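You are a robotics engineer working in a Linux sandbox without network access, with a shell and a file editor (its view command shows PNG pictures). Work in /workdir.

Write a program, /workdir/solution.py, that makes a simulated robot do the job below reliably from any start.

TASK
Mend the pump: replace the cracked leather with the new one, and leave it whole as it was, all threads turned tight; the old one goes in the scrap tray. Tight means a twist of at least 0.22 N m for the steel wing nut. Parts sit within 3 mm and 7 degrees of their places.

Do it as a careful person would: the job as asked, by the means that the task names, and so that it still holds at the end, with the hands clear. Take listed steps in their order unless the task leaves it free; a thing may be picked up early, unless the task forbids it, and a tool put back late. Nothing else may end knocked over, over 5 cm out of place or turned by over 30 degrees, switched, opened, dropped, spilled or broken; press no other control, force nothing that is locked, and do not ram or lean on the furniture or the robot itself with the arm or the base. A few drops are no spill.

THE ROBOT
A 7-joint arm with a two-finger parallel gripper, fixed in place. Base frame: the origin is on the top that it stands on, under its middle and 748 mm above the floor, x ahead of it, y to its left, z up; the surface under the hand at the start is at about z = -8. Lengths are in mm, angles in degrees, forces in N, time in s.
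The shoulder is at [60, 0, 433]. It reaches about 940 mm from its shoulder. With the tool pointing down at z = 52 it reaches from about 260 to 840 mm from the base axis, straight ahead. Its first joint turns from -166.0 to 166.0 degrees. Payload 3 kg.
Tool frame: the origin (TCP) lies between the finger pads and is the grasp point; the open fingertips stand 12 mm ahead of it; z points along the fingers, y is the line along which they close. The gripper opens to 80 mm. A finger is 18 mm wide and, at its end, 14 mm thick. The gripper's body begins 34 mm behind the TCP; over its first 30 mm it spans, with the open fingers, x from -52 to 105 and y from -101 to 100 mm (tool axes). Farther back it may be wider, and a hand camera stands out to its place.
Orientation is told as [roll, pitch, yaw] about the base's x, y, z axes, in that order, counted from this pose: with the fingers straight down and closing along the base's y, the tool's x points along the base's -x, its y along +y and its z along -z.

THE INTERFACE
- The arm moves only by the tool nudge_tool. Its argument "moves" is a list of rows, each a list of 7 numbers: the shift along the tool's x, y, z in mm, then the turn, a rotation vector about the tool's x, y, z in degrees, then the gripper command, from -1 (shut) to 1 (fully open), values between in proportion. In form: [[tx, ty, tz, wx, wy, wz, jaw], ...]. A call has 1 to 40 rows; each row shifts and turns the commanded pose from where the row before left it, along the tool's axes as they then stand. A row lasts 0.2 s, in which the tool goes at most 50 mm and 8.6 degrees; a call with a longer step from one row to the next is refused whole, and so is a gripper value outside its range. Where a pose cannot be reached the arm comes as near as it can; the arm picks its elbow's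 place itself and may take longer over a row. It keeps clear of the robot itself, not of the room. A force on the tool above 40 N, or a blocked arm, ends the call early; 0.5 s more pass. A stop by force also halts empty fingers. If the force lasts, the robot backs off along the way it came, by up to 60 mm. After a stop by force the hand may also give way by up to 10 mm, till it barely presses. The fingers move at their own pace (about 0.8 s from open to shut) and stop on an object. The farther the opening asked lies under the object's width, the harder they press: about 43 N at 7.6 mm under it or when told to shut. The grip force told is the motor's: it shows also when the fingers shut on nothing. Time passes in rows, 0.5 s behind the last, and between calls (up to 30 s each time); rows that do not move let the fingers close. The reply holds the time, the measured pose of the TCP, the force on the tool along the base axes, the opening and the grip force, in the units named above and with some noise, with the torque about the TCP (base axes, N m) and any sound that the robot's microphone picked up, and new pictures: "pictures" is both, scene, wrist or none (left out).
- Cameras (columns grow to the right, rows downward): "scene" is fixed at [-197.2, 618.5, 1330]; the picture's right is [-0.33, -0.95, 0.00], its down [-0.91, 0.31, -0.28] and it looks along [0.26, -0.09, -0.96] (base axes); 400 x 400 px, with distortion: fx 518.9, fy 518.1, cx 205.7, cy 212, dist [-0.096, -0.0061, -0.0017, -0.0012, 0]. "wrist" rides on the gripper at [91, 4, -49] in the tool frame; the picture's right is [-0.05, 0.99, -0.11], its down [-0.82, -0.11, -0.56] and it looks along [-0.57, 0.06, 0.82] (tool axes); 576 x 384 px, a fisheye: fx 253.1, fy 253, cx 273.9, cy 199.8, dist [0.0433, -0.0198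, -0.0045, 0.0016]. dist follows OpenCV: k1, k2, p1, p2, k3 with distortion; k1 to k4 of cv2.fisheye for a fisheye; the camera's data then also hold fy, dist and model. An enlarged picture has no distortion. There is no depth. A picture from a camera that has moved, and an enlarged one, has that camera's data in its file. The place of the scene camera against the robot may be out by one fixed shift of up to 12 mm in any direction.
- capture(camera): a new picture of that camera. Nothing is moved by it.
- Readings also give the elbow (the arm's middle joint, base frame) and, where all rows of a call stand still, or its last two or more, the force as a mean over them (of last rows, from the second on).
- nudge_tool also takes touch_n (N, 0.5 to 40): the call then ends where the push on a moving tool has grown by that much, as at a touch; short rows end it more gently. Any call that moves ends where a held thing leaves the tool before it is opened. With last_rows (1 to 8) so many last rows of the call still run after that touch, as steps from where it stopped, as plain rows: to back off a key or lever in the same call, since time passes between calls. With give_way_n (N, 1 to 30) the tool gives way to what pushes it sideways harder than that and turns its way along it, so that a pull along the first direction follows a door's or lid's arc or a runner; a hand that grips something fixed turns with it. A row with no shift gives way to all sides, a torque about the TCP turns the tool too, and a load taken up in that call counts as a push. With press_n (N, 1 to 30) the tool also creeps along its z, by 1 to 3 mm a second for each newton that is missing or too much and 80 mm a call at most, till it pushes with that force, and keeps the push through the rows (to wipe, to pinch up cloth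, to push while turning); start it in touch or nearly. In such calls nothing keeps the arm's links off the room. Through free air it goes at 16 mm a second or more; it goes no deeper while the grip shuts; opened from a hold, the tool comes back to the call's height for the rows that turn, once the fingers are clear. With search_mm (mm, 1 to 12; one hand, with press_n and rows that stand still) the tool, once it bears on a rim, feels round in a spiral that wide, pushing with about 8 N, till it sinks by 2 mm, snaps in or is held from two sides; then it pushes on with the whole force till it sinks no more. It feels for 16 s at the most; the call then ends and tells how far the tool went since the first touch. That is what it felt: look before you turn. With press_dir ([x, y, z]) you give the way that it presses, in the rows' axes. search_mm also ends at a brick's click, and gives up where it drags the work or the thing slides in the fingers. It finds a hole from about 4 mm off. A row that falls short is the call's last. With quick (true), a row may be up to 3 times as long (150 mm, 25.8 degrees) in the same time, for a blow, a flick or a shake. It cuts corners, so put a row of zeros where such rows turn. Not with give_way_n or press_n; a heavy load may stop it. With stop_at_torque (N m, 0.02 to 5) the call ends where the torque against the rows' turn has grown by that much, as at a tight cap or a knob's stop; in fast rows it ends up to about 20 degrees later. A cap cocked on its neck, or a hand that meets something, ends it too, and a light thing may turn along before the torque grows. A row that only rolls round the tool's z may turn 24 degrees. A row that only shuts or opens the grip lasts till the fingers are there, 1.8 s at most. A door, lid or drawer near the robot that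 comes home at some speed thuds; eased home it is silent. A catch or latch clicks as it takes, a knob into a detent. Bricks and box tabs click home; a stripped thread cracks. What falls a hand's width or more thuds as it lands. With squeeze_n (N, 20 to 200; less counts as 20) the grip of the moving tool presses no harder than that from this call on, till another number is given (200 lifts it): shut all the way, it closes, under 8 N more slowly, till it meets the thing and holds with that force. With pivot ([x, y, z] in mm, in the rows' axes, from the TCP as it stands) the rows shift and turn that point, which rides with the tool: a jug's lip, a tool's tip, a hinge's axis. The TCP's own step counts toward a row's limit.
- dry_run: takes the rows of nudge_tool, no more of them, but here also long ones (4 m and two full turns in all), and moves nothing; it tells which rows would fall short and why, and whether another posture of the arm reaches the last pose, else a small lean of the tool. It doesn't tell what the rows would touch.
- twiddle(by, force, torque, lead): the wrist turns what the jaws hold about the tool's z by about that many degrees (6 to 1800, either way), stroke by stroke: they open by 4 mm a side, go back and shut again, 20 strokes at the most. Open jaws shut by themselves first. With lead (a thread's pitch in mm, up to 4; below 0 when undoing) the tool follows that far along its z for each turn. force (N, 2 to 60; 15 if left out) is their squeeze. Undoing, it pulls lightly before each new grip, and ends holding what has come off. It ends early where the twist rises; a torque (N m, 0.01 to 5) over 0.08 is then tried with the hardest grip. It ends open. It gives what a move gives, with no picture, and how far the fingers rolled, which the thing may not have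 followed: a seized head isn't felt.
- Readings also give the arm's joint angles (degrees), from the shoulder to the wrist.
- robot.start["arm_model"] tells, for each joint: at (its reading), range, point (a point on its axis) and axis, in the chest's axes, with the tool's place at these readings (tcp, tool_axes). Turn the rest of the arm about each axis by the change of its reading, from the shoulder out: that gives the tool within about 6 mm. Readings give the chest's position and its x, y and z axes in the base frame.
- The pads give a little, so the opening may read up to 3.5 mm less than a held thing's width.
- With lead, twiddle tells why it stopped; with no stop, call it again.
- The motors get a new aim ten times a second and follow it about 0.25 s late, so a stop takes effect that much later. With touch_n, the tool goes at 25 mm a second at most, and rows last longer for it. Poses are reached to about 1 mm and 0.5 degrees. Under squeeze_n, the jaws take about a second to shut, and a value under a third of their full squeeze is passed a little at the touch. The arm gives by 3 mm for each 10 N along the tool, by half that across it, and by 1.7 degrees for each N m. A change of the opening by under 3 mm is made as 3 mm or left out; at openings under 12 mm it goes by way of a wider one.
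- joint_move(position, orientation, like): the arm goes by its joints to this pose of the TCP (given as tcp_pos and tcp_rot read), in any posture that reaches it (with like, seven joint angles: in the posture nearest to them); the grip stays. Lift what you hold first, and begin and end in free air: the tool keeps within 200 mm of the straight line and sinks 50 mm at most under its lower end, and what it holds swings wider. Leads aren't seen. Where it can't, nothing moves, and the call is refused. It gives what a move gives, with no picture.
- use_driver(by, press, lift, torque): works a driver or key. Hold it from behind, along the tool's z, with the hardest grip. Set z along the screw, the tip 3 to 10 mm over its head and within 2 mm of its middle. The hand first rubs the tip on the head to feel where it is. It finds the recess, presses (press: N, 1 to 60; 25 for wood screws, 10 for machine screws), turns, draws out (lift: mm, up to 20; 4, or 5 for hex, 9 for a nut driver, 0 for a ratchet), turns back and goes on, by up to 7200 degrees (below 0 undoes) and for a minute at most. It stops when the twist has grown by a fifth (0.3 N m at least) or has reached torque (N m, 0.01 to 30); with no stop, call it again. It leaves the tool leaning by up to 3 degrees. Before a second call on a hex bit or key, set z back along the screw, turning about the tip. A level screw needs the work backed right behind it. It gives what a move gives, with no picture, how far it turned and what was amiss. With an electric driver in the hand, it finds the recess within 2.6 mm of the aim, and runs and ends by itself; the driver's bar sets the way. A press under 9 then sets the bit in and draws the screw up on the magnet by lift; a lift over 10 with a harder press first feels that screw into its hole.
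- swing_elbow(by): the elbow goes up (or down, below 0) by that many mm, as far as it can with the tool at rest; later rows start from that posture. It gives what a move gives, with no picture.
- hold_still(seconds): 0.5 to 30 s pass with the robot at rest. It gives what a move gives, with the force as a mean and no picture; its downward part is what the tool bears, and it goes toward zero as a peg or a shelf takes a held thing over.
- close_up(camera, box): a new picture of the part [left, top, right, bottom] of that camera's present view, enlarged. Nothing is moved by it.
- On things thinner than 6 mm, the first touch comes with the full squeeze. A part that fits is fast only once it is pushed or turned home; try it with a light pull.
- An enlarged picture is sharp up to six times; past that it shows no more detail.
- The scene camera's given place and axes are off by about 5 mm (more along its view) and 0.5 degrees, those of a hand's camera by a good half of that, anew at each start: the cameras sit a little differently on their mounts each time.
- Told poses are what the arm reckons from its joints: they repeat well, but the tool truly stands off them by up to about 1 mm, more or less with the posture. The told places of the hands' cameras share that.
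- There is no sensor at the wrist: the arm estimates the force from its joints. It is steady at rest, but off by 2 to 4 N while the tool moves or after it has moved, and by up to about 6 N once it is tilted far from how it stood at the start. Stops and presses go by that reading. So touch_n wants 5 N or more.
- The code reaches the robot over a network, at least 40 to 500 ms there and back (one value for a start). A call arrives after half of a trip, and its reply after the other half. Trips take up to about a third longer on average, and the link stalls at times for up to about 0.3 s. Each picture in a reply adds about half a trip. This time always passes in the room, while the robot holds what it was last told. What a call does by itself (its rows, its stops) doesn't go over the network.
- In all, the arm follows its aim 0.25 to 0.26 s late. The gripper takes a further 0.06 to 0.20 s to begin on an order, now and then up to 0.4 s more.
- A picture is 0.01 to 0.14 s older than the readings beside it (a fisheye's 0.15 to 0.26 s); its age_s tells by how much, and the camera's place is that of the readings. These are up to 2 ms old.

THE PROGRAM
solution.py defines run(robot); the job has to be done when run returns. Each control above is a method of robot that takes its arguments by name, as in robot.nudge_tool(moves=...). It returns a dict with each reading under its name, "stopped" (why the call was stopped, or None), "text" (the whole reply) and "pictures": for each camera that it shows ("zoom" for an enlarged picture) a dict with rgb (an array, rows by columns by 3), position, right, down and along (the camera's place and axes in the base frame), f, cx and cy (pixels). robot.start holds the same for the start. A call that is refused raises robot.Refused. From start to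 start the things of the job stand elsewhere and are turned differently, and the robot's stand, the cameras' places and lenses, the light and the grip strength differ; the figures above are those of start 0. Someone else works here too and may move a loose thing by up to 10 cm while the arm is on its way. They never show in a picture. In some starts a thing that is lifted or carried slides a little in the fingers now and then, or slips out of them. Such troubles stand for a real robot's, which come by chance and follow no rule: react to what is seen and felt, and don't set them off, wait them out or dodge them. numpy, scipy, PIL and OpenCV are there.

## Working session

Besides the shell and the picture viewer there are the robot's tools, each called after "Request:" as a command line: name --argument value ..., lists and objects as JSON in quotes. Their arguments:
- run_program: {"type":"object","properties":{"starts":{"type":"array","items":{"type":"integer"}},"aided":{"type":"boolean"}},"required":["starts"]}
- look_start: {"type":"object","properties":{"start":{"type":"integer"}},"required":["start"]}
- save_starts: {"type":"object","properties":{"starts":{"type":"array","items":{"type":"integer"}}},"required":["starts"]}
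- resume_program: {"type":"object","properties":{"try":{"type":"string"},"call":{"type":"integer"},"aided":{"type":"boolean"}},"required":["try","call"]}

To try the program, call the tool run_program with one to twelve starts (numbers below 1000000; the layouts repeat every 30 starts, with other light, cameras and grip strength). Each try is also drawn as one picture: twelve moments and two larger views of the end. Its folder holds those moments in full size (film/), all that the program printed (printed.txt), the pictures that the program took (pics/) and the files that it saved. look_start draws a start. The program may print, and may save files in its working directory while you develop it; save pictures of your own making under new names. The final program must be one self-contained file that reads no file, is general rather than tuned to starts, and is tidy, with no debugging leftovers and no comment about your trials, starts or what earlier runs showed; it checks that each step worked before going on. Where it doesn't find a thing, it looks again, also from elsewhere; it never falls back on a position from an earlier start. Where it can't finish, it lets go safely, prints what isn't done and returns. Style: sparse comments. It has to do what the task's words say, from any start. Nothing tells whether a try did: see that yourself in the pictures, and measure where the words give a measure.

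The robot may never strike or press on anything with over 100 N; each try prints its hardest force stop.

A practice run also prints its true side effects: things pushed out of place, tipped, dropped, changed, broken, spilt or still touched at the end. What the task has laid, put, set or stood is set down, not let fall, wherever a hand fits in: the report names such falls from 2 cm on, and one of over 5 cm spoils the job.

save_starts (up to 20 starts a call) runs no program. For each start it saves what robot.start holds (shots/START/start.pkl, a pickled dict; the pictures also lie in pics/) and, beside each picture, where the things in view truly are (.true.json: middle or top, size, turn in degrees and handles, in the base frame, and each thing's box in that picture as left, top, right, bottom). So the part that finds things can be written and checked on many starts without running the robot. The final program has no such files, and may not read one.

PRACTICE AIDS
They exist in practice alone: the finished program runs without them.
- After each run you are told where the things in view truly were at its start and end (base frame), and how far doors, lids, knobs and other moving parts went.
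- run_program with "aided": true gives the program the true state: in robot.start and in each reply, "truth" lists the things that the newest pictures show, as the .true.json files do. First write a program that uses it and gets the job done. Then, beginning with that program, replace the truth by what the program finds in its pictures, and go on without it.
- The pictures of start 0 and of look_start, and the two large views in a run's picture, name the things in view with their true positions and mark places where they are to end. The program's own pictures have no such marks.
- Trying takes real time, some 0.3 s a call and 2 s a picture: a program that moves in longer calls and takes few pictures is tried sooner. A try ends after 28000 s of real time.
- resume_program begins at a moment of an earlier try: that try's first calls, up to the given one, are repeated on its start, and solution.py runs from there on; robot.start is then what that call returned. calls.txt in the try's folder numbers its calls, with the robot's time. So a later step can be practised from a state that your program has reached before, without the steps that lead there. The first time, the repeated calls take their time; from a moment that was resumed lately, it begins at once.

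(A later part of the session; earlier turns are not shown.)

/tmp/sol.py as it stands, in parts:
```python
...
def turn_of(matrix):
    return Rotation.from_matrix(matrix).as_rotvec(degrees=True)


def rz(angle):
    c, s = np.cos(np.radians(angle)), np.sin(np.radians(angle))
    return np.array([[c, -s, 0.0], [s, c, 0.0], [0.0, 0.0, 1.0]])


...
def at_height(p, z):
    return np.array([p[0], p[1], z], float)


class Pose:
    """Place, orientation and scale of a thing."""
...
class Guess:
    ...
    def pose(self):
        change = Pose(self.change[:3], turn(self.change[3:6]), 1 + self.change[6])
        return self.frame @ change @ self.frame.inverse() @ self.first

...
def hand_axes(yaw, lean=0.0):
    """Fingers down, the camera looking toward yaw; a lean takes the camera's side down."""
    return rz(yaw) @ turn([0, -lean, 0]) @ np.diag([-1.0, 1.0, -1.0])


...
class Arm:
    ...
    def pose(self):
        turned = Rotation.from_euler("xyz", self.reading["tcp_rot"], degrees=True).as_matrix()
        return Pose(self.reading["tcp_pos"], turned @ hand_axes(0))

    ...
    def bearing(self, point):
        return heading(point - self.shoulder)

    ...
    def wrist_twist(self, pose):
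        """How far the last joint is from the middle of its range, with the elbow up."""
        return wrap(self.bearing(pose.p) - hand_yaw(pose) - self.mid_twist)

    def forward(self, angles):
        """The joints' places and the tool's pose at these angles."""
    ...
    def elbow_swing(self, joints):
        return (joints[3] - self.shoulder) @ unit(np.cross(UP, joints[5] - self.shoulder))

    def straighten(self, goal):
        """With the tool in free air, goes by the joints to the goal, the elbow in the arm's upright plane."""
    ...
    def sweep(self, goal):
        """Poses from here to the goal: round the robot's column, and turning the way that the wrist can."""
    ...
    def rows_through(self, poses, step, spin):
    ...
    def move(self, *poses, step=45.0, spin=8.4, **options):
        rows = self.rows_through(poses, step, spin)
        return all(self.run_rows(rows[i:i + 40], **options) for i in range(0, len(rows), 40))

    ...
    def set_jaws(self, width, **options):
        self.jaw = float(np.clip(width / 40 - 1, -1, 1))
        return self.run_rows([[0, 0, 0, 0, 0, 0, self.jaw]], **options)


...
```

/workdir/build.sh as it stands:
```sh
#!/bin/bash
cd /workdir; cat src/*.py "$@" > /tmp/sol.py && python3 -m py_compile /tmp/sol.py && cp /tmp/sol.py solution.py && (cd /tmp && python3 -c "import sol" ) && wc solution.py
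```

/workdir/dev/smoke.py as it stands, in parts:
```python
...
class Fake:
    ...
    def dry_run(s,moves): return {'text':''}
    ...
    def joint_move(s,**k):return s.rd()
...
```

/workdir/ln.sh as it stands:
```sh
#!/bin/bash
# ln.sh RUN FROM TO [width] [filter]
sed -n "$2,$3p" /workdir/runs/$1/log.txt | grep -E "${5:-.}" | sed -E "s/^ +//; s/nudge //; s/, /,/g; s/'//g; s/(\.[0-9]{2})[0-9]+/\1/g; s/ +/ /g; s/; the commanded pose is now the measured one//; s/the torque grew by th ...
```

```bash
cd /workdir && ./ln.sh 034_start14 1250 1290 260 | uniq -f2 | head -40
```

```text
# 880 4 t 1573.5 [322.8,681.0,70.4] [-0.1,0.1,94.9] F [1.6,-0.7,-1.6] Tz -0.18 o 27.5 g 0.0 j5,-7,43
LOC 142 LEATHER moved [-0.3 0.2 0. ] [881] sup 0.63 err [-0.6 0.3 1.2] yaw 0.2 tilt 0.0/0 cpu 0.1
> fetch new leather
> rise
# 882 10 t 1576.8 [291.4,596.5,304.8] [0.3,-0.2,94.9] F [2.6,2.4,-1.0] Tz -0.13 o 27.5 g 0.1 j10,-5,51
> size_up new leather
> visit 250 0
# 884 19 t 1582.1 [-36.6,305.8,194.0] [-0.3,-0.2,94.9] F [0.9,1.5,-0.1] Tz -0.01 o 27.5 g 0.1 j14,3,13
LOC 143 LEATHER moved [-0.5 -2.4 0. ] [885] sup 0.80 err [ 0.5 -0.4 1.2] yaw 0.1 tilt 0.0/0 cpu 0.1
> see_cut
> take new leather
# 887 1 t 1584.0 [-36.5,305.9,194.0] [-0.3,-0.1,94.9] F [1.1,1.6,-0.3] Tz -0.02 o 27.5 g 0.0 j14,3,13
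> rise
# 888 25 t 1589.8 [-64.7,359.6,304.1] [-0.1,0.0,-83.7] F [1.6,1.5,-0.8] Tz -0.23 o 27.5 g 0.1 j-11,-5,38
# 889 9 t 1591.6 [-53.3,324.6,189.3] [-0.1,0.0,-83.8] F [1.0,1.8,0.0] Tz 0.05 o 27.5 g 0.1 out of reach,approached as far as the arm can: row 5 (row 5: the arm would meet the robots body; short by 19.0 mm and 0.0 degrees) j-10,0,13
!! Trouble the arm does not reach
> recover
# 890 6 t 1593.5 [-65.0,358.6,304.8] [-0.1,0.0,-83.8] F [0.7,0.1,0.3] Tz -0.17 o 27.5 g 0.0 j-11,-5,38
> fetch new leather
> rise
# 891 3 t 1594.9 [-65.0,358.6,304.5] [-0.1,0.0,-83.8] F [1.0,0.0,0.2] Tz -0.17 o 27.5 g 0.0 j-11,-5,38
> size_up new leather
> visit 250 0
# 893 7 t 1597.9 [-41.7,273.1,194.9] [0.0,0.1,-83.8] F [1.2,3.0,1.2] Tz 0.0 o 27.5 g 0.1 j-50,-32,15
LOC 144 LEATHER moved [-0.4 0.1 0. ] [894] sup 0.77 err [ 0.1 -0.3 1.2] yaw 1.1 tilt 0.0/0 cpu 0.1
> see_cut
# 895 dry would fall short: row 2,3,4,5,7,8 (row 2: the arm would meet the robots body; short by 6.0 mm and 0.0 degrees; another posture of the arm reache
# 897 dry would fall short: row 2,3,4,5,7,8 (row 2: the arm would meet the robots body; short by 6.0 mm and 1.0 degrees; another posture of the arm reache
> any_grip new leather
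# 898 dry would fall short: row 2,3,4,5,7,8 (row 2: the arm would meet the robots body; short by 6.0 mm and 0.0 degrees; another posture of the arm reache
# 899 dry would fall short: row 2,3,4,5,7,8 (row 2: the arm would meet the robots body; short by 6.0 mm and 1.0 degrees; another posture of the arm reache
# 900 dry would fall short: row 2,3,4,5,7,8 (row 2: the arm would meet the robots body; short by 6.0 mm and 0.0 degrees; another posture of the arm reache
# 901 dry would fall short: row 2,3,4,5,7,8 (row 2: the arm would meet the robots body; short by 6.0 mm and 1.0 degrees; another posture of the arm reache
# 902 dry would fall short: row 2,3,4,5,7,8 (row 2: the arm would meet the robots body; short by 5.0 mm and 0.0 degrees; another posture of the arm reache
# 903 dry would fall short: row 2,3,4,5,7,8 (row 2: the arm would meet the robots body; short by 5.0 mm and 1.0 degrees; another posture of the arm reache
```

```bash
cd /workdir && cat > dev/e20.py <<'E'

def run(robot):
    np.set_printoptions(precision=0,suppress=True,linewidth=200)
    a=Arm(robot);a.set_jaws(27.5)
    def posture(goal,sw):
        def misfit(q):
            j,t=a.forward(q);return np.r_[t.p-goal.p,4*turn_of(t.R@goal.R.T),.2*(a.elbow_swing(j)-sw),.02*q[2]]
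        lo,hi=a.model['range'].T
        q=least_squares(misfit,np.clip([a.bearing(goal.p),10,0,130,0,40,a.wrist_twist(goal)+a.mid_twist],lo+5,hi-5),bounds=(lo+4,hi-4)).x
        a.reading=robot.joint_move(position=goal.p.tolist(),orientation=Rotation.from_matrix(goal.R@hand_axes(0)).as_euler('xyz',degrees=True).tolist(),like=q.tolist());a.aim=a.pose
    def st(t):
        q=np.array(a.reading['joint angles']);print(t,a.pose.p,q,'sw %.0f'%a.elbow_swing(a.forward(q)[0]),[l[45:150] for l in a.reading['text'].split('\n') if 'short' in l])
    R=hand_axes(-83.8);top=Pose([-65,359,304],R)
    for sw in(-40,0,40,80):
        try:posture(top,sw)
        except robot.Refused as e:print(sw,e);continue
        st('top')
        way=[*a.sweep(Pose([-41,289,90],R)),Pose([-41,289,45],R)]
        print(' dry',[l[:200] for l in robot.dry_run(moves=a.rows_through(way,1000,90))['text'].split('\n') if 'short' in l])
        a.move(*way);st(' low');a.move(Pose(at_height(a.aim.p,150),R),top)
E
./build.sh dev/e20.py
```

```text
 1674  9663 85087 solution.py
```

Request:
run_program --starts '[14]' --aided true

```text
start 14: the program ran to its end; ended at 17 s after 11 calls; force stops 0; side effects: none; picture: runs/035_start14/film.png
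truly, at the start (base frame, mm): hand pump foot middle [164.0, 481.0, 63.0], turned -127.0 degrees; new leather middle [-41.0, 289.0, 13.0], turned -127.0 degrees; brass pump barrel middle [153.0, 489.0, 73.0], turned -127.0 degrees; blue pump head middle [139.0, 500.0, 134.0], turned -127.0 degrees; steel wing nut middle [186.0, 533.0, 131.0], turned -127.0 degrees; steel wing nut middle [120.0, 446.0, 131.0], turned -127.0 degrees; scrap top [321.0, 681.0, -2.0], turned -126.0 degrees; hand pump leaflet middle [363.0, 326.0, 127.0], turned -143.0 degrees
truly, at the end (base frame, mm): hand pump foot middle [164.0, 481.0, 63.0], turned -127.0 degrees; new leather middle [-41.0, 289.0, 13.0], turned -127.0 degrees; brass pump barrel middle [153.0, 489.0, 73.0], turned -127.0 degrees; blue pump head middle [139.0, 500.0, 134.0], turned -127.0 degrees; steel wing nut middle [186.0, 533.0, 131.0], turned -127.0 degrees; steel wing nut middle [120.0, 446.0, 131.0], turned -127.0 degrees; scrap top [321.0, 681.0, -2.0], turned -126.0 degrees; spares board middle [-41.0, 289.0, -2.0], turned -127.0 degrees
top [-65. 359. 304.] [ 128.  -18.  -20.  158.   -9.   39. -160.] sw -34 []
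 dry ["would fall short: row 5, 6, 7, 8, 9 (row 5: the arm would meet the robot's body; short by 9.0 mm and 0.0 degrees; another posture of the arm reaches the last pose)"]
 low [-52. 322. 191.] [ 129.   -1.  -20.  166.   -1.   14. -166.] sw -1 ["n: row 5 (row 5: the arm would meet the robot's body; short by 9.0 mm and 0.0 degrees)"]
top [-65. 359. 304.] [ 108.  -17.    1.  158.    1.   39. -168.] sw 2 []
 dry ["would fall short: row 5, 6, 7, 8 (row 5: the arm would meet the robot's body; short by 9.0 mm and 0.0 degrees; another posture of the arm reaches the last pose)"]
 low [-52. 323. 190.] [ 107.   -0.    2.  166.   -0.   14. -167.] sw 0 ["n: row 5 (row 5: the arm would meet the robot's body; short by 9.0 mm and 0.0 degrees)"]
40 it found no way there; nothing moved
80 it found no way there; nothing moved
```

```bash
cd /workdir && cat > dev/e20.py <<'E'

def run(robot):
    import re
    a=Arm(robot);a.set_jaws(27.5);print(a.model['range'].tolist(),a.mid_twist)
    for b in(109,90):
      for rel in(0,90,135,167,190,-90):
        P=lambda r,z:Pose(at_height(a.shoulder+rz(b)@[r,0,0],z),hand_axes(b+rel))
        a.move(*a.sweep(P(380,330)));a.straighten(P(380,330));out=[]
        for r in(300,320,340,360):
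            Z=list(range(290,29,-20));t=[l for l in robot.dry_run(moves=a.rows_through([P(r,z) for z in Z],1000,90))['text'].split('\n') if 'short' in l]
            if t:
                n=[Z[int(x)-1] for x in re.findall(r'\d+',t[0].split('(')[0])];out.append('%d:%d-%d %s'%(r,n[0],n[-1],t[0].split(': ')[2][:32].replace('the arm would meet ','')))
        print(b,rel,np.round(a.reading['joint angles']).astype(int)[[2,6]],out)
E
./build.sh dev/e20.py
```

```text
 1667  9659 84612 solution.py
```

Request:
run_program --starts '[14]' --aided true

```text
start 14: the program ran to its end; ended at 64 s after 67 calls; force stops 0; side effects: none; picture: runs/036_start14/film.png
truly, at the start (base frame, mm): hand pump foot middle [164.0, 481.0, 63.0], turned -127.0 degrees; new leather middle [-41.0, 289.0, 13.0], turned -127.0 degrees; brass pump barrel middle [153.0, 489.0, 73.0], turned -127.0 degrees; blue pump head middle [139.0, 500.0, 134.0], turned -127.0 degrees; steel wing nut middle [186.0, 533.0, 131.0], turned -127.0 degrees; steel wing nut middle [120.0, 446.0, 131.0], turned -127.0 degrees; scrap top [321.0, 681.0, -2.0], turned -126.0 degrees; hand pump leaflet middle [363.0, 326.0, 127.0], turned -143.0 degrees
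truly, at the end (base frame, mm): hand pump foot middle [164.0, 481.0, 63.0], turned -127.0 degrees; new leather middle [-41.0, 289.0, 13.0], turned -127.0 degrees; brass pump barrel middle [153.0, 489.0, 73.0], turned -127.0 degrees; blue pump head middle [139.0, 500.0, 134.0], turned -127.0 degrees; steel wing nut middle [186.0, 533.0, 131.0], turned -127.0 degrees; steel wing nut middle [120.0, 446.0, 131.0], turned -127.0 degrees; scrap top [321.0, 681.0, -2.0], turned -126.0 degrees; spares board middle [-41.0, 289.0, -2.0], turned -127.0 degrees; hand pump leaflet middle [363.0, 326.0, 127.0], turned -143.0 degrees
[[-164.0, 164.0], [-99.0, 99.0], [-164.0, 164.0], [6.0, 174.0], [-164.0, 164.0], [-33.0, 179.0], [-209.0, 119.0]] -45.0
109 0 [ 4 -1] ["300:150-30 the robot's b", "320:170-30 the robot's b", "340:170-30 the robot's b"]
109 90 [-12 -86] ["300:150-30 the robot's b", "320:170-30 the robot's b", "340:170-30 the robot's b"]
109 135 [   1 -135] ["300:150-30 the robot's b", "320:170-30 the robot's b", "340:170-30 the robot's b"]
109 167 [  -4 -166] ["300:150-30 the robot's b", "320:190-30 the robot's b", "340:170-30 the robot's b"]
109 190 [  -7 -188] ["300:150-30 the robot's b", "320:170-30 the robot's b", "340:170-30 the robot's b"]
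109 -90 [ 2 89] ["300:150-30 the robot's b", "320:170-30 the robot's b", "340:170-30 the robot's b"]
90 0 [ 2 -1] ["300:50-30 the robot's b", "320:30-30 the robot's b"]
90 90 [-12 -85] ["300:50-30 the robot's b"]
90 135 [   0 -135] ["300:30-30 the robot's b"]
90 167 [  -4 -165] []
90 190 [  -8 -187] []
90 -90 [ 3 89] ["300:50-30 the robot's b"]
```

```bash
cd /workdir; ./ln.sh 034_start15 1420 1500 170 'LOC|!!|> (take|park|seek)|thud' | sed 's/ cpu.*//' | head -24; echo; ./ln.sh 034_start20 380 650 120 'LOC.*\[[0-9]+\] |!!|= (plain|ODD)' | sed 's/ cpu.*//; s/err.*tilt/tilt/' | head -44
```

```text
LOC 183 NUT moved [ 0.1 -0.5 -0. ] [1011] sup 0.65 err [-0.8 -0.8 -0.1] yaw 0.5 tilt 0.0/0
> take first wing nut
LOC 184 NUT moved [ 0.1 -0.1 -0. ] [1015] sup 0.71 err [-0.6 -0.9 -0.1] yaw 0.5 tilt 0.0/0
!! DROP first wing nut row 6 of 11
# 1021 8 t 1545.3 [160.4,480.1,198.8] [-0.1,-0.1,175.0] F [0.3,0.0,1.3] Tz -0.08 o 26.3 g 0.0 heard: thud j0,0,25
!! Lost the first wing nut is not where it should be
> seek first wing nut
LOC 185 NUT moved [ 36.7 -22.5 -5.1] [1039,1042] sup 0.21 err [ 67.7 69.5 -137.2] yaw 75.2 tilt 0.0/0
LOC 186 NUT moved [ 22.1 -33.8 -4.1] [1039,1042] sup 0.20 err [ 46.1 78.1 -139. ] yaw -6.9 tilt 94.2/0
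LOC 187 NUT moved [-23.1 33.5 -2.8] [1045,1048] sup 0.19 err [ 137.9 85.5 -134.9] yaw -42.4 tilt 0.0/0
LOC 188 NUT moved [-40.5 -8.7 1.4] [1045,1048] sup 0.19 err [ 113.6 63.2 -131.9] yaw -7.5 tilt 86.2/0
LOC 189 NUT moved [26.3 31.2 -7.4] [1051,1054] sup 0.15 err [ -62.9 -6.7 -139.5] yaw -86.3 tilt 0.0/0
LOC 190 NUT moved [ 4. -8.7 0. ] [1051,1054] sup 0.05 err [ -80. -25.6 -134.1] yaw -73.9 tilt 90.1/0
LOC 191 NUT moved [ 17.6 -26.9 -3.1] [1057,1060] sup 0.17 err [ -79.9 -85.9 -112.6] yaw 43.5 tilt 0.0/0
LOC 192 NUT moved [ 36.6 -44.1 0.4] [1057,1060] sup 0.21 err [ -64.6 -84.1 -118. ] yaw -22.5 tilt 128.6/0
LOC 193 NUT moved [51.3 11.7 -1.9] [1063,1066] sup 0.19 err [-30.1 -74.4 -1.6] yaw -21.0 tilt 0.0/0
LOC 194 NUT moved [61.6 6.7 -9.2] [1063,1066] sup 0.30 err [-30.8 -66.6 -10.8] yaw 35.7 tilt 90.0/0
LOC 195 NUT held [ 22. 7.8 -18.9] [1069,1072] sup 0.31 err [-19.9 -58.1 -28.2] yaw 40.8 tilt 82.2/0
LOC 196 NUT held [11.3 0.4 -0.9] [1069,1072] sup 0.39 err [-19.7 -57.7 -28.7] yaw 43.7 tilt 87.9/0
LOC 197 NUT held [10.9 0.2 -0.5] [1069,1072] sup 0.37 err [-19.9 -57.7 -28. ] yaw 44.7 tilt 84.1/0
LOC 198 NUT held [10.8 0.7 -0.5] [1069] sup 0.41 err [-20. -57.4 -28. ] yaw 45.9 tilt 83.8/0
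LOC 199 NUT held [11.1 0.5 -0.3] [1072] sup 0.21 err [-19.7 -57.5 -27.9] yaw 45.2 tilt 84.1/0

LOC 36 NUT moved [-0.6 0.5 0. ] [280] sup 0.76 tilt 0.3/0
LOC 37 NUT held [-0.3 -0.1 16.6] [288] sup 0.61 tilt 0.2/0
LOC 38 NUT held [ 0. 0. 16.4] [288] sup 0.60 tilt 0.2/0
LOC 39 NUT moved [ 0.5 -0.3 -0. ] [296] sup 0.63 tilt 0.0/0
!! RECOVERED first wing nut
LOC 40 NUT moved [ 0.1 -0.3 -0. ] [301] sup 0.60 tilt 0.0/0
= ODD 19 [-0. 0. 14.8]
LOC 41 NUT moved [-0.1 0. -0. ] [305] sup 0.70 tilt 0.0/0
LOC 42 NUT held [-0.3 0. 15.7] [313] sup 0.74 tilt 0.3/0
LOC 43 NUT moved [ 0. -0.8 -0. ] [321] sup 0.60 tilt 0.0/0
LOC 44 NUT moved [ 0.4 0.3 -0. ] [325] sup 0.55 tilt 0.0/0
= ODD 19 [-0. -0. 14.8]
LOC 45 NUT moved [-0.6 0.2 -0. ] [330] sup 0.73 tilt 0.0/0
LOC 46 NUT held [-0.2 0. 16.2] [338] sup 0.70 tilt 0.3/0
LOC 47 NUT moved [ 0.1 -0.8 -0. ] [346] sup 0.64 tilt 0.0/0
LOC 48 NUT moved [ 0.3 -0.1 -0. ] [350] sup 0.60 tilt 0.0/0
= ODD 19 [-0. -0. 14.8]
LOC 49 NUT moved [-0.2 0.2 -0. ] [354] sup 0.75 tilt 0.0/0
LOC 50 NUT held [-0.8 0.3 16.4] [362] sup 0.39 tilt 0.3/0
LOC 51 NUT moved [ 0.2 0.3 -0. ] [370] sup 0.65 tilt 0.0/0
LOC 52 NUT moved [ 0.4 -0.2 -0. ] [374] sup 0.60 tilt 0.0/0
= ODD 45 [ 0. 0. 14.8]
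LOC 53 NUT moved [-0.3 0.4 -0. ] [379] sup 0.79 tilt 0.0/0
LOC 54 NUT held [-0.5 0.1 16.1] [387] sup 0.78 tilt 0.1/0
LOC 55 NUT moved [-0.2 -0.1 -0. ] [395] sup 0.71 tilt 0.0/0
LOC 56 NUT moved [ 0.2 -0.1 -0. ] [399] sup 0.73 tilt 0.0/0
= ODD 45 [ 0. 0. 14.8]
LOC 57 NUT moved [-0.3 0.3 -0. ] [403] sup 0.79 tilt 0.0/0
LOC 58 NUT held [-0.8 0.1 15.2] [411] sup 0.77 tilt 0.3/1
LOC 59 NUT moved [-0.5 -1.1 -0. ] [419] sup 0.71 tilt 0.0/0
LOC 60 NUT moved [ 0. -0.3 -0. ] [423] sup 0.72 tilt 0.0/0
= ODD 45 [ 0. 0. 14.8]
LOC 61 NUT moved [-0.3 0.3 0. ] [428] sup 0.72 tilt 0.0/0
LOC 62 NUT held [-1.3 -0.1 16.4] [436] sup 0.72 tilt 0.1/0
LOC 63 NUT moved [1. 0. 0.] [444] sup 0.68 tilt 0.0/0
!! Trouble the hand finds no grip on the first wing nut
```

View /workdir/runs/034_start15/film.png

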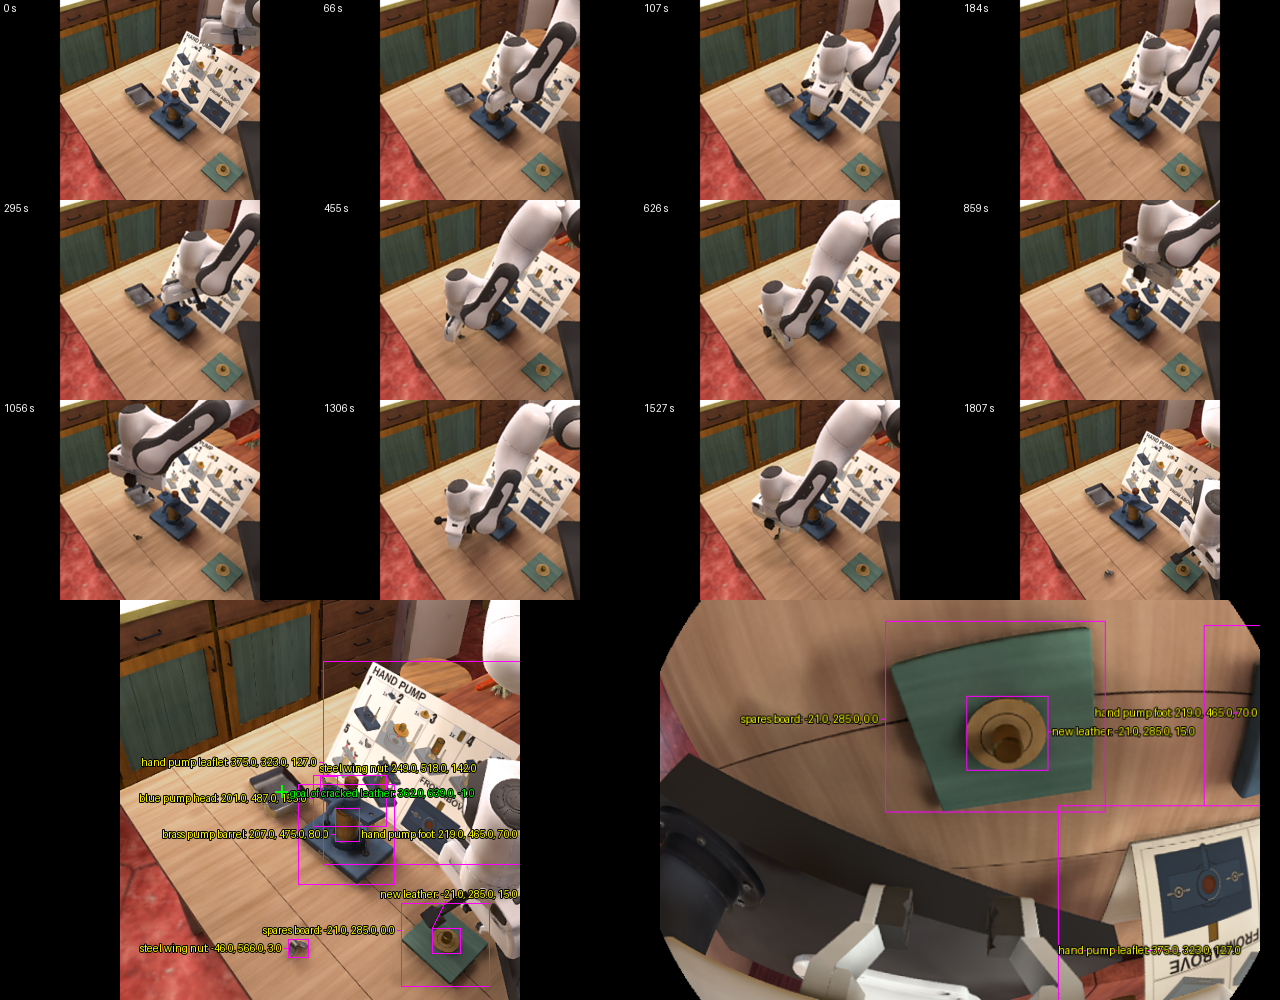

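```bash
cd /workdir && wc -l src/*.py && cat src/80_worker.py
```

```text
   87 src/10_head.py
  143 src/20_shape.py
   97 src/30_parts.py
  108 src/40_view.py
  173 src/50_fit.py
  164 src/60_arm.py
   51 src/70_eyes.py
   96 src/75_bench.py
  412 src/80_worker.py
  323 src/90_job.py
 1654 total
# ---------------------------------------------------------------- getting about and looking

class Lost(Trouble):
    def __init__(self, thing):
        super().__init__(f"the {thing.name} is not where it should be")
        self.thing = thing


class Looker:
    MARGIN, CEILING = 15.0, 420.0
    HINT, KNOWN, FOUND, SURE = 0.36, 0.55, 0.68, 0.85  # shares of a thing's usual support

    def __init__(self, robot):
        self.arm = Arm(robot)
        self.eyes = Eyes(robot, self.arm)
        self.bench = Bench()
        self.wrist = wrist_shape(self.eyes.bracket)
        self.load = None
        self.ghosts = []  # where a lost thing may be standing in the hand's way

    def lifted_clear(self, tool):
        """This pose, raised until the hand and its load are well clear of all things."""
        others = self.bench.around(self.load) + self.ghosts
        bodies = [(finger_shape(round(self.arm.opening)), ORIGIN), (self.wrist, ORIGIN)]
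        if self.load:
            bodies.insert(0, (self.load.shape, self.load.offset))
        while tool.p[2] < self.CEILING and any(
                self.bench.clearance(shape, tool @ offset, others, self.MARGIN) < self.MARGIN for shape, offset in bodies):
            tool = tool.moved(10 * UP)
        return tool

    def approach(self, tool):
        """The way to a pose: from free air straight down, and the last bit along the fingers."""
        behind = tool @ Pose([0, 0, -25])
        return self.lifted_clear(behind.moved(20 * UP)), behind, tool

    def route(self, goal):
        way = self.arm.sweep(goal)
        z = np.array([self.lifted_clear(pose).p[2] for pose in way])
        z = np.maximum(z, maximum_filter1d(z * (z > [pose.p[2] for pose in way]), 3))
        z = np.minimum(np.maximum.accumulate(z), np.maximum.accumulate(z[::-1])[::-1])
        return [*[Pose(at_height(pose.p, height), pose.R) for pose, height in zip(way, z)], goal]

    def can_go(self, goal, *onward):
        return self.arm.reaches([*self.route(goal), *onward])

    def go(self, goal, within=6.0):
        if not self.arm.move(*self.route(goal), step=50):
            raise Trouble("the hand was stopped on its way")
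        if norm(self.arm.pose.p - goal.p) > within:
            raise Trouble("the arm does not reach")

    def rise(self, over=None):
        """Goes up into free air, over this or the present pose, and straightens the arm."""
        over = over or self.arm.aim
        out = (over.p - self.arm.shoulder) * [1, 1, 0]
        place = self.arm.shoulder + unit(out) * np.clip(norm(out), 380, 640)
        goal = Pose(at_height(place, self.bench.level + 310), hand_axes(hand_yaw(over)))
        goal = self.lifted_clear(goal)
        self.go(goal, within=150)
        self.arm.straighten(goal)

    def visit(self, point, distance, turned=0.0, others=()):
        """Brings the camera before a point if it can, the hand turned from now by about that much either way."""
        goals, stances, patch = [], ((0, 18), (5, 35), (25, 35)), point + grid_of(15, 15)
        for (lean, slant), change, back in itertools.product(stances, range(-150, 181, 30), (0, 90)):
            goal = self.eyes.vantage(point, hand_yaw(self.arm.aim) + change, distance + back, slant, lean)
            if abs(self.arm.wrist_twist(goal)) < 150 and 265 < self.arm.radius(goal.p) < 800:
                hidden = np.any([shape.hides(pose, patch, goal(self.eyes.bracket.p)) for shape, pose in others], 0)
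                goals.append((abs(abs(change) - turned) + lean + slant + back + 200 * hidden.mean(), goal))
        goals = (self.lifted_clear(goal) for _, goal in sorted(goals, key=lambda pair: pair[0]))
        goal = next(filter(self.can_go, goals), None)
        if goal:
            self.go(goal)
        return bool(goal)

    def picture(self, points=None, margin=0.0):
        view = self.eyes.wrist(points, margin)
        view.blockers.append((STAND, ORIGIN))
        if self.load:
            view.blockers.append((self.load.shape, self.load.pose))
        return view

    def look(self, thing, reach=8.0):
        return self.picture(thing.pose(thing.shape.probes), reach + 4)

    def look_round(self, thing, points, margin, distance, turns=(0, 120)):
        """Pictures of these points from several sides, past what stands round the thing."""
        return [self.picture(points, margin) for turned in turns
                if self.visit(np.mean(points, 0), distance, turned, self.bench.around(thing))]

    def look_twice(self, *things):
        """For each thing two pictures, with the hand turned in between: the camera's errors then cancel."""
        first = [self.look(thing) for thing in things]
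        self.go(self.lifted_clear(self.arm.aim.moved(spin=UP * np.copysign(150, self.arm.wrist_twist(self.arm.aim)))))
        return [[view, self.look(thing)] for view, thing in zip(first, things)]

    def measure(self, thing, views, reach=8.0, turns=(-6, 0, 6), rise=0.0):
        """The pose of a thing that is within reach of where it is thought to be."""
        slack = max(0.9, reach / 30, thing.shape.radius / 90)
        tip = 6 if thing.pose.tilt > 8 else 0
        spin = 5 if thing.period or tip else 0
        poses = [thing.pose.moved(spin=thing.pose.R[:, 2] * roll).moved(spin=UP * angle)
                 for angle in (turns if spin else (0,)) for roll in range(-3 * tip, 3 * tip + 1, 9)]
        guess = locate(views, thing.shape, poses, grid_of(reach, 1.1 * slack, rise), slack,
                       [reach / 3, reach / 3, rise / 2 + tip / 3, tip, tip, spin, 0], self.bench.around(thing, self.load))
        if guess.support < self.KNOWN * thing.sharp:
            raise Lost(thing)
        return guess.pose

    def confirm(self, thing, views=None, **options):
        thing.set(self.measure(thing, views or [self.look(thing)], **options), thing.carrier)

    def examine(self, thing, place):
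        """Looks from two sides whether the thing stands or lies about that place; gives its pose or None."""
        shape = thing.shape
        views = self.look_round(thing, [place + shape.middle * UP], 55 + shape.radius, 190 + shape.radius)
        slack = max(2.2, shape.radius / 30)
        shifts, others = grid_of(55, 1.1 * slack, 5, 4.5), self.bench.around(thing)
        for twin in (pose for other, pose in others if other is shape):
            shifts = shifts[np.linalg.norm(place + shifts - twin.p, axis=1) > 20]
        step = np.degrees(2.4 * slack / shape.radius)
        standing = [rz(yaw) for yaw in np.arange(0, thing.period or 1, step)]
        fallen = [rz(yaw) @ turn([tilt, 0, 0]) for tilt in thing.lies for yaw in np.arange(0, 360, step)]
        guesses = [locate(views, shape, [thing.resting(place, R) for R in turns], shifts, slack,
                          [5, 5, 4, tip, tip, 8, 0], others, tries=4) for turns, tip in ((standing, 0), (fallen, 6)) if turns]
        guesses.sort(key=lambda guess: -guess.support)
        found = (self.inspect(thing, guess.pose) for guess in guesses if guess.support > self.HINT * thing.sharp)
        return next(filter(None, found), None)

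    def inspect(self, thing, pose):
        """Looks closely at what may be the thing at about that pose; gives its pose or None."""
        shape, others = thing.shape, self.bench.around(thing)
        self.ghosts.append((shape, pose))
        views = self.look_round(thing, pose(shape.probes), 22, 140 + 1.2 * shape.radius)
        slack = max(1.5, shape.radius / 35)
        for tip in (16, 8, 4) if thing.lies else (0,):
            pivot = Pose(pose(shape.middle))
            poses = [pivot.moved(spin=spin) @ pivot.inverse() @ pose for spin in tip * grid_of(1, 1)]
            pose = locate(views, shape, poses, grid_of(9 * slack, 1.2 * slack, 7 * slack), slack,
                          [5, 5, 5, tip, tip, 8, 0], others, pivot, tries=3).pose
        if shape is HEAD:
            sides = [pose, pose.moved(spin=180 * pose.R[:, 2])]
            pose = search(views, SPOUT, sides, grid_of(0, 1), 1.2, [(HEAD, pose)])[0][1]
        if shape is BARREL and pose.R[:, 2] @ (UP - 0.15 * unit(pose.p)) < 0:
            pose = pose @ Pose(2 * BARREL.middle, turn([180, 0, 0]))  # both ends are alike: take the handier

        def support(view):
            showing = len(view.outline(shape, pose, others)[0]) / len(shape.visible(pose, view.camera.p))
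            guess = locate([view], shape, [pose], grid_of(0, 1), 1, [2, 2, 2, 4, 4, 4, 0], others, pivot)
            return guess.support * min(1, 1.8 * showing)

        overlaps = [other for other, place in others if thing.lies and other.distance(place, pose(shape.probes), 0) < -5]
        needed = (self.SURE if overlaps else self.FOUND) * thing.sharp
        return pose if not {shape, FOOT} & {*overlaps} and min(map(support, views), default=0) > needed else None

    def likely_places(self, thing):
        """Where a lost thing may be: at what is new on the table, where it was, on the other things, all round."""
        bench, last, size = self.bench, at_height(thing.pose.p, self.bench.level + 4), 1.7 * thing.shape.radius
        views = [self.picture() for turned in (0, 120, 120) if self.visit(last, 340, turned)]
        for view in views:
            view.blockers += [(other.shape, other.pose) for other in bench.things if thing not in (other, other.carrier)]
        table = TableMap(views, last)
        ledges = [bench.foot.pose([x, y, SLAB_TOP]) for x in (-50, 50) for y in (-30, 30)]
        ledges += [bench.tray.pose([0, 0, 4]), *[bench.seat(part).p for part in (bench.new, bench.head, *bench.nuts)]]

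        def nearest(places, count=None):
            places = [p for p in places if norm(p - last) < 450 and bench.table.covers(at_height(p, bench.level))]
            return sorted(places[:count], key=lambda p: norm((p - last)[:2]))

        return [*[thing.pose.p] * bool(thing.carrier), *nearest(table.things(size, bench.table), 2), last, *nearest(ledges),
                *nearest(table.things(size), 4), *nearest(last + grid_of(170, 75))]

    def seek(self, thing):
        done = []
        for place in self.likely_places(thing):
            if all(norm(place - other) > 20 for other in done):
                done.append(place)
                pose = self.examine(thing, place)
                if pose:
                    self.ghosts.clear()
                    return thing.set(pose, self.bench.foot if self.bench.is_in_pump(thing, pose) else None)
        raise Lost(thing)


# ---------------------------------------------------------------- taking and putting

# tool: the tool's pose against the thing; plain: held where it is meant to be, so that it can be stood up and fitted.
Grip = collections.namedtuple("Grip", "tool width plain")


class Handler(Looker):
    PLAY = 11.0
    # How far the hand leans and how it is shifted, from the plainest hold to the one for the tightest corner.
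    HOLDS = [(0, (0, 0, 0)), (0, (0, 0, 2.5)), (0, (0, 0, 5)), (12, (0, 0, -0.5)), (22, (0, 0, -1)),
             (30, (0, 0, -1.5)), (31, (-3, 0, -2)), (33, (-5, 0, -2))]

    def __init__(self, robot):
        super().__init__(robot)
        self.grip = None

    def room_for_hand(self, thing, pose, width, tools):
        """How roomy these poses are for the hand, opened for the thing at that pose; 0 if it doesn't fit."""
        if max(abs(self.arm.wrist_twist(tool)) for tool in tools) > 155:
            return 0
        others = self.bench.around(thing) + [(thing.shape, pose)] * (pose.tilt > FALLEN)
        fingers = finger_shape(round(width + self.PLAY))
        body = [self.bench.clearance(self.wrist, tool, others, 25) for tool in tools]
        tips = min(self.bench.clearance(fingers, tool, others, 8) for tool in tools)
        return min(*body, 14) + sum(body) / 20 + tips if min(body) > 2 and tips > 0.5 else 0

    def grips(self, thing, pose, target, lean=0, shift=(0, 0, 0)):
        """Grips that take the thing at that pose and leave room to put it at the target, the roomiest first."""
        rated, yaws = [], pose.yaw + np.arange(0, 360, 180 if thing.shape is NUT else 6)
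        tipped, (pinch, width) = pose.R @ upright(pose.R).T, thing.handle(pose)
        if pose.tilt > FALLEN:
            yaws, tipped = [heading(pose.R[:, 2]) + 180 * (lean > 0)], np.eye(3)
        for yaw in yaws:
            R = tipped @ hand_axes(yaw, lean)
            tool = Pose(pinch + tipped @ rz(yaw) @ shift - 6 * R[:, 2], R)
            ends = [tool, target @ pose.inverse() @ tool] if target else [tool]
            room = self.room_for_hand(thing, pose, width, ends)
            stand = STAND.distance(ORIGIN, tool(self.wrist.probes), 30)
            if room and stand > -6:
                twist = max(abs(self.arm.wrist_twist(end)) for end in ends)
                change = abs(self.arm.wrist_twist(tool) - self.arm.wrist_twist(self.arm.aim))
                rated.append((room + stand / 2 - (twist + change) / 150, tool))
        return [Grip(pose.inverse() @ tool, width, True) for _, tool in sorted(rated, key=lambda pair: -pair[0])]

    def plain_grips(self, thing, pose, target=None):
        """The hand may lean if the thing is only to be moved aside; for a fallen one it leans so as to stand it up."""
        holds = self.HOLDS[:1] if target else self.HOLDS
        if pose.tilt > FALLEN:
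            tip = pose.tilt - (90 if 90 in thing.lies and pose.tilt > 105 else thing.rights / 2)
            leans = sorted((-48, -40, -26, -14, -1, 1, 14, 26), key=lambda lean: abs(max(3 * lean, -1.3 * lean) - tip))
            holds = [(lean, (0, 0, up)) for lean in leans for up in range(7) if not target]
        for lean, shift in holds:
            yield from self.grips(thing, pose, target, lean, shift)[:4]

    def odd_grips(self, thing):
        """Grips that pinch a thing anywhere, only to get it out of a corner; the surest first."""
        pose, rated = thing.pose, []
        points = pose(thing.shape.points)
        for lean, yaw, nip, back in itertools.product((0, -20, 20, -40), range(0, 360, 10), NIPS[thing.shape], (3, 7)):
            tool = Pose(pose(nip), hand_axes(yaw, lean)) @ Pose([0, 0, -back])
            held = tool.inverse()(points)
            held = held[(abs(held[:, 0]) < 9) & (held[:, 2] < 10)]
            left, right = (held[abs(held[:, 1] - y) < 0.7].mean(0) for y in (held[:, 1].min(), held[:, 1].max()))
            width, skew = np.ptp(held[:, 1]), norm(unit(right - left)[::2])
            if 7 < width < 68 and skew < 0.5 and max(abs(left[2]), abs(right[2])) < 8:
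                grip = Grip(pose.inverse() @ tool @ Pose((left + right) * [0, 0.5, 0]), width, False)
                off_middle = 4 * (abs(left[0]) + abs(right[0])) + 3 * back + norm(nip - thing.shape.middle)
                rated.append((80 * skew + abs(lean) + off_middle, grip))
        for _, grip in sorted(rated, key=lambda pair: pair[0]):
            if self.room_for_hand(thing, pose, grip.width, [pose @ grip.tool]):
                yield grip

    def first_in_reach(self, thing, grips):
        for grip in grips:
            over, behind, tool = self.approach(thing.pose @ grip.tool)
            way = [between(behind, over, share) for share in np.linspace(0, 1, 8)]
            if self.room_for_hand(thing, thing.pose, grip.width, way) and self.can_go(over, behind, tool):
                return grip
        return None

    def any_grip(self, thing):
        return self.first_in_reach(thing, itertools.chain(self.plain_grips(thing, thing.pose),
                                                          itertools.islice(self.odd_grips(thing), 40)))

    def take(self, thing, grip):
        if not grip:
            raise Trouble(f"the hand cannot get at the {thing.name}")
        arm, self.grip = self.arm, grip
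        arm.set_jaws(grip.width + self.PLAY)
        if abs(arm.wrist_twist(thing.pose @ grip.tool) - arm.wrist_twist(arm.aim)) > 45:
            self.rise(thing.pose @ grip.tool)
        self.go(self.approach(thing.pose @ grip.tool)[0])
        self.confirm(thing)
        over, behind, tool = self.approach(thing.pose @ grip.tool)
        arm.move(over)
        if not (arm.ease_to(behind) and arm.ease_to(tool)):
            arm.move(Pose(at_height(arm.aim.p, over.p[2]), over.R))
            raise Trouble(f"the hand does not get down to the {thing.name}")
        arm.set_jaws(0, squeeze_n=60)
        if not (grip.width - 6 if grip.plain else 2) < arm.opening < grip.width + 4:
            self.draw_back()
            raise Trouble(f"the fingers miss the {thing.name}")
        self.load = thing
        thing.set(thing.pose, arm)

    def draw_back(self):
        """Opens just enough to get out of a socket, then wide."""
        self.arm.set_jaws(self.arm.opening + 4)
        self.arm.move(self.arm.aim @ Pose([0, 0, -4]))
        self.arm.set_jaws(self.grip.width + self.PLAY)
        self.arm.move(*self.approach(self.arm.aim)[1::-1], step=15)

    def let_go(self, height, carrier=None):
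        """Opens and draws back; the load is taken to come to rest at that height."""
        thing, self.load = self.load, None
        thing.set(thing.settled(thing.pose, height), carrier)
        self.draw_back()

    def feel_load(self):
        thing = self.load
        if thing and self.arm.opening < 2:
            self.ghosts.append((thing.shape, thing.pose))
            self.let_go(self.bench.level)
            raise Lost(thing)

    def see_load(self):
        """Measures how the load sits in the fingers: straight in the pads' grooves, unless it shows otherwise."""
        self.feel_load()
        thing = self.load
        view = self.eyes.wrist(thing.pose(thing.shape.probes), 20)
        shape = PINCHED_LEATHER if thing.shape is LEATHER else thing.shape
        facing = Pose([0, 0, 0], rz(0 if thing.period else heading(thing.offset.R[1]) - 90))
        held, spin = thing.offset @ facing, 5 if thing.period else 0

        def best(offsets, sideways, spread):
            shifts = np.array(list(itertools.product(sideways, (0,), range(-3, 10)))) @ view.tool.R.T
            return locate([view], shape, [view.tool @ offset for offset in offsets], shifts, 0.9, spread,
                          self.bench.around(thing), view.tool)

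        guess = best([Pose([0, 0, 0], turn([0, tip, 0])) @ held for tip in range(-18, 19, 6)], range(-6, 7),
                     [1.5, 0.5, 1.5, 0.5, 4, spin, 0])
        if held.tilt > 170 and self.grip.plain:
            straight = best([Pose(held.p * UP, rz(held.yaw + angle) @ turn([180, 0, 0]), held.s)
                             for angle in range(-5 * spin, 5 * spin + 1, 5)], (0,), [0.02, 0.1, 2, 0, 0, spin, 0])
            guess = guess if guess.support > straight.support + 0.1 else straight
        if guess.support > self.KNOWN * thing.sharp:
            thing.offset = view.tool.inverse() @ guess.pose @ facing.inverse()
        return guess.support > self.KNOWN * thing.sharp

    def tool_for(self, target):
        return target @ self.load.offset.inverse()

    def lower(self, target, slow=8.0):
        """Lowers the load until it bears; gives how far over the target that is."""
        tool = self.tool_for(target)
        if self.arm.aim.p[2] < tool.p[2] + slow + 2 or self.arm.move(tool.moved(slow * UP), touch_n=8):
            self.arm.move(tool.moved(-6 * UP), step=1.2, touch_n=6)
        self.feel_load()
        return self.arm.pose.p[2] - tool.p[2]

    def lift(self, height, pull):
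        """False if something holds the load against two such pulls."""
        goal = self.arm.aim.moved(height * UP)
        for force in (pull, pull + 1):
            free = self.arm.move(goal, step=pull / 6, touch_n=force)
            self.feel_load()
            if free:
                return True
        return False

    def set_down(self, target):
        thing = self.load
        self.go(self.tool_for(target).moved(30 * UP))
        self.see_load()
        target = thing.resting(at_height(target(thing.shape.middle), target(thing.shape.corners)[:, 2].min()),
                               target.R if self.arm.aim.tilt > 170 and self.grip.plain else thing.pose.R)
        self.arm.move(self.tool_for(target).moved(20 * UP))
        self.lower(target)
        self.let_go(target(thing.shape.corners)[:, 2].min())
        self.confirm(thing, [self.look(thing, 30)], reach=8 + min(target.tilt, 12), turns=range(-84, 91, 7))

    def park(self, *shunned):
        """Stands the load where it can be fetched from; as upright as a leaning hand gets it clear of the table."""
        thing, bench = self.load, self.bench
        others = [(STAND, ORIGIN), *bench.around(thing)]
        across, level = unit(thing.offset.R[1] * [1, 1, 0]), upright(thing.pose.R)
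        tips = [turn(way * tip * across) for tip in (*range(0, thing.rights + 1, 3), *thing.lies) for way in (1, -1)]
        tips = (tip for tip in tips if self.tool_for(thing.resting(0 * UP, tip))(self.wrist.probes)[:, 2].min() > 5)
        tip = next(tips, np.eye(3)) if self.grip.plain else level.T @ thing.pose.R
        changes = (0,) if self.grip.plain and thing.offset.tilt > 170 else (0, 60, -60, 120, -120, 180)
        for spot, change in itertools.product(bench.free_spots(thing, shunned)[:400], changes):
            R = rz(self.arm.bearing(spot) - self.arm.bearing(thing.pose.p) + change) @ level
            target = thing.resting(spot, R @ tip)
            tool = self.tool_for(target)
            joint = Pose(tool([0, 0, -200]))
            if (all(340 < self.arm.radius(p) < 690 for p in (spot, joint.p)) and abs(self.arm.wrist_twist(tool)) < 158
                    and min(bench.clearance(*body, others, 5) for body in ((self.wrist, tool), (WRIST_SWING, joint))) > 4.9
                    and self.is_handy(thing, thing.settled(target, spot[2])) and self.can_go(tool)):
                return self.set_down(target)
        raise Trouble(f"there is no room for the {thing.name}")

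    def is_handy(self, thing, pose):
        if thing is self.bench.new and pose.tilt < FALLEN:
            return len(self.grips(thing, pose, self.bench.seat(thing))) > 5
        return any(self.plain_grips(thing, pose))

    def insert(self, rest=0.0):
        """Puts the load into the pump, where it comes to rest that high over its seat."""
        thing, bench = self.load, self.bench
        for _ in range(3):
            self.go(self.approach(self.tool_for(bench.seat(thing)))[0])
            foot = self.measure(bench.foot, [self.look(bench.foot)], turns=(-2, 0, 2))
            if norm(foot.p - bench.foot.pose.p) > 2.5 or abs(wrap(foot.yaw - bench.foot.pose.yaw)) > 1.5:
                bench.foot.set(foot)
            if not self.see_load() or thing.offset.tilt < 173:
                raise Trouble(f"the {thing.name} has shifted in the fingers")
            mouth, home = self.tool_for(bench.seat(thing).moved((bench.depth(thing) + 5) * UP)), bench.seat(thing).moved(rest * UP)
            self.arm.move(Pose(at_height(mouth.p, self.arm.aim.p[2]), mouth.R))
            if self.lower(home, bench.depth(thing) - rest + 4) > 1.5:
                self.arm.feel_round()
                self.feel_load()
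            if -4 < thing.pose.p[2] - home.p[2] < 1.5:
                return self.let_go(home.p[2], bench.foot)
            self.arm.move(self.approach(self.arm.aim)[0], step=5, touch_n=15)
        raise Trouble(f"the {thing.name} does not go into its place")
```

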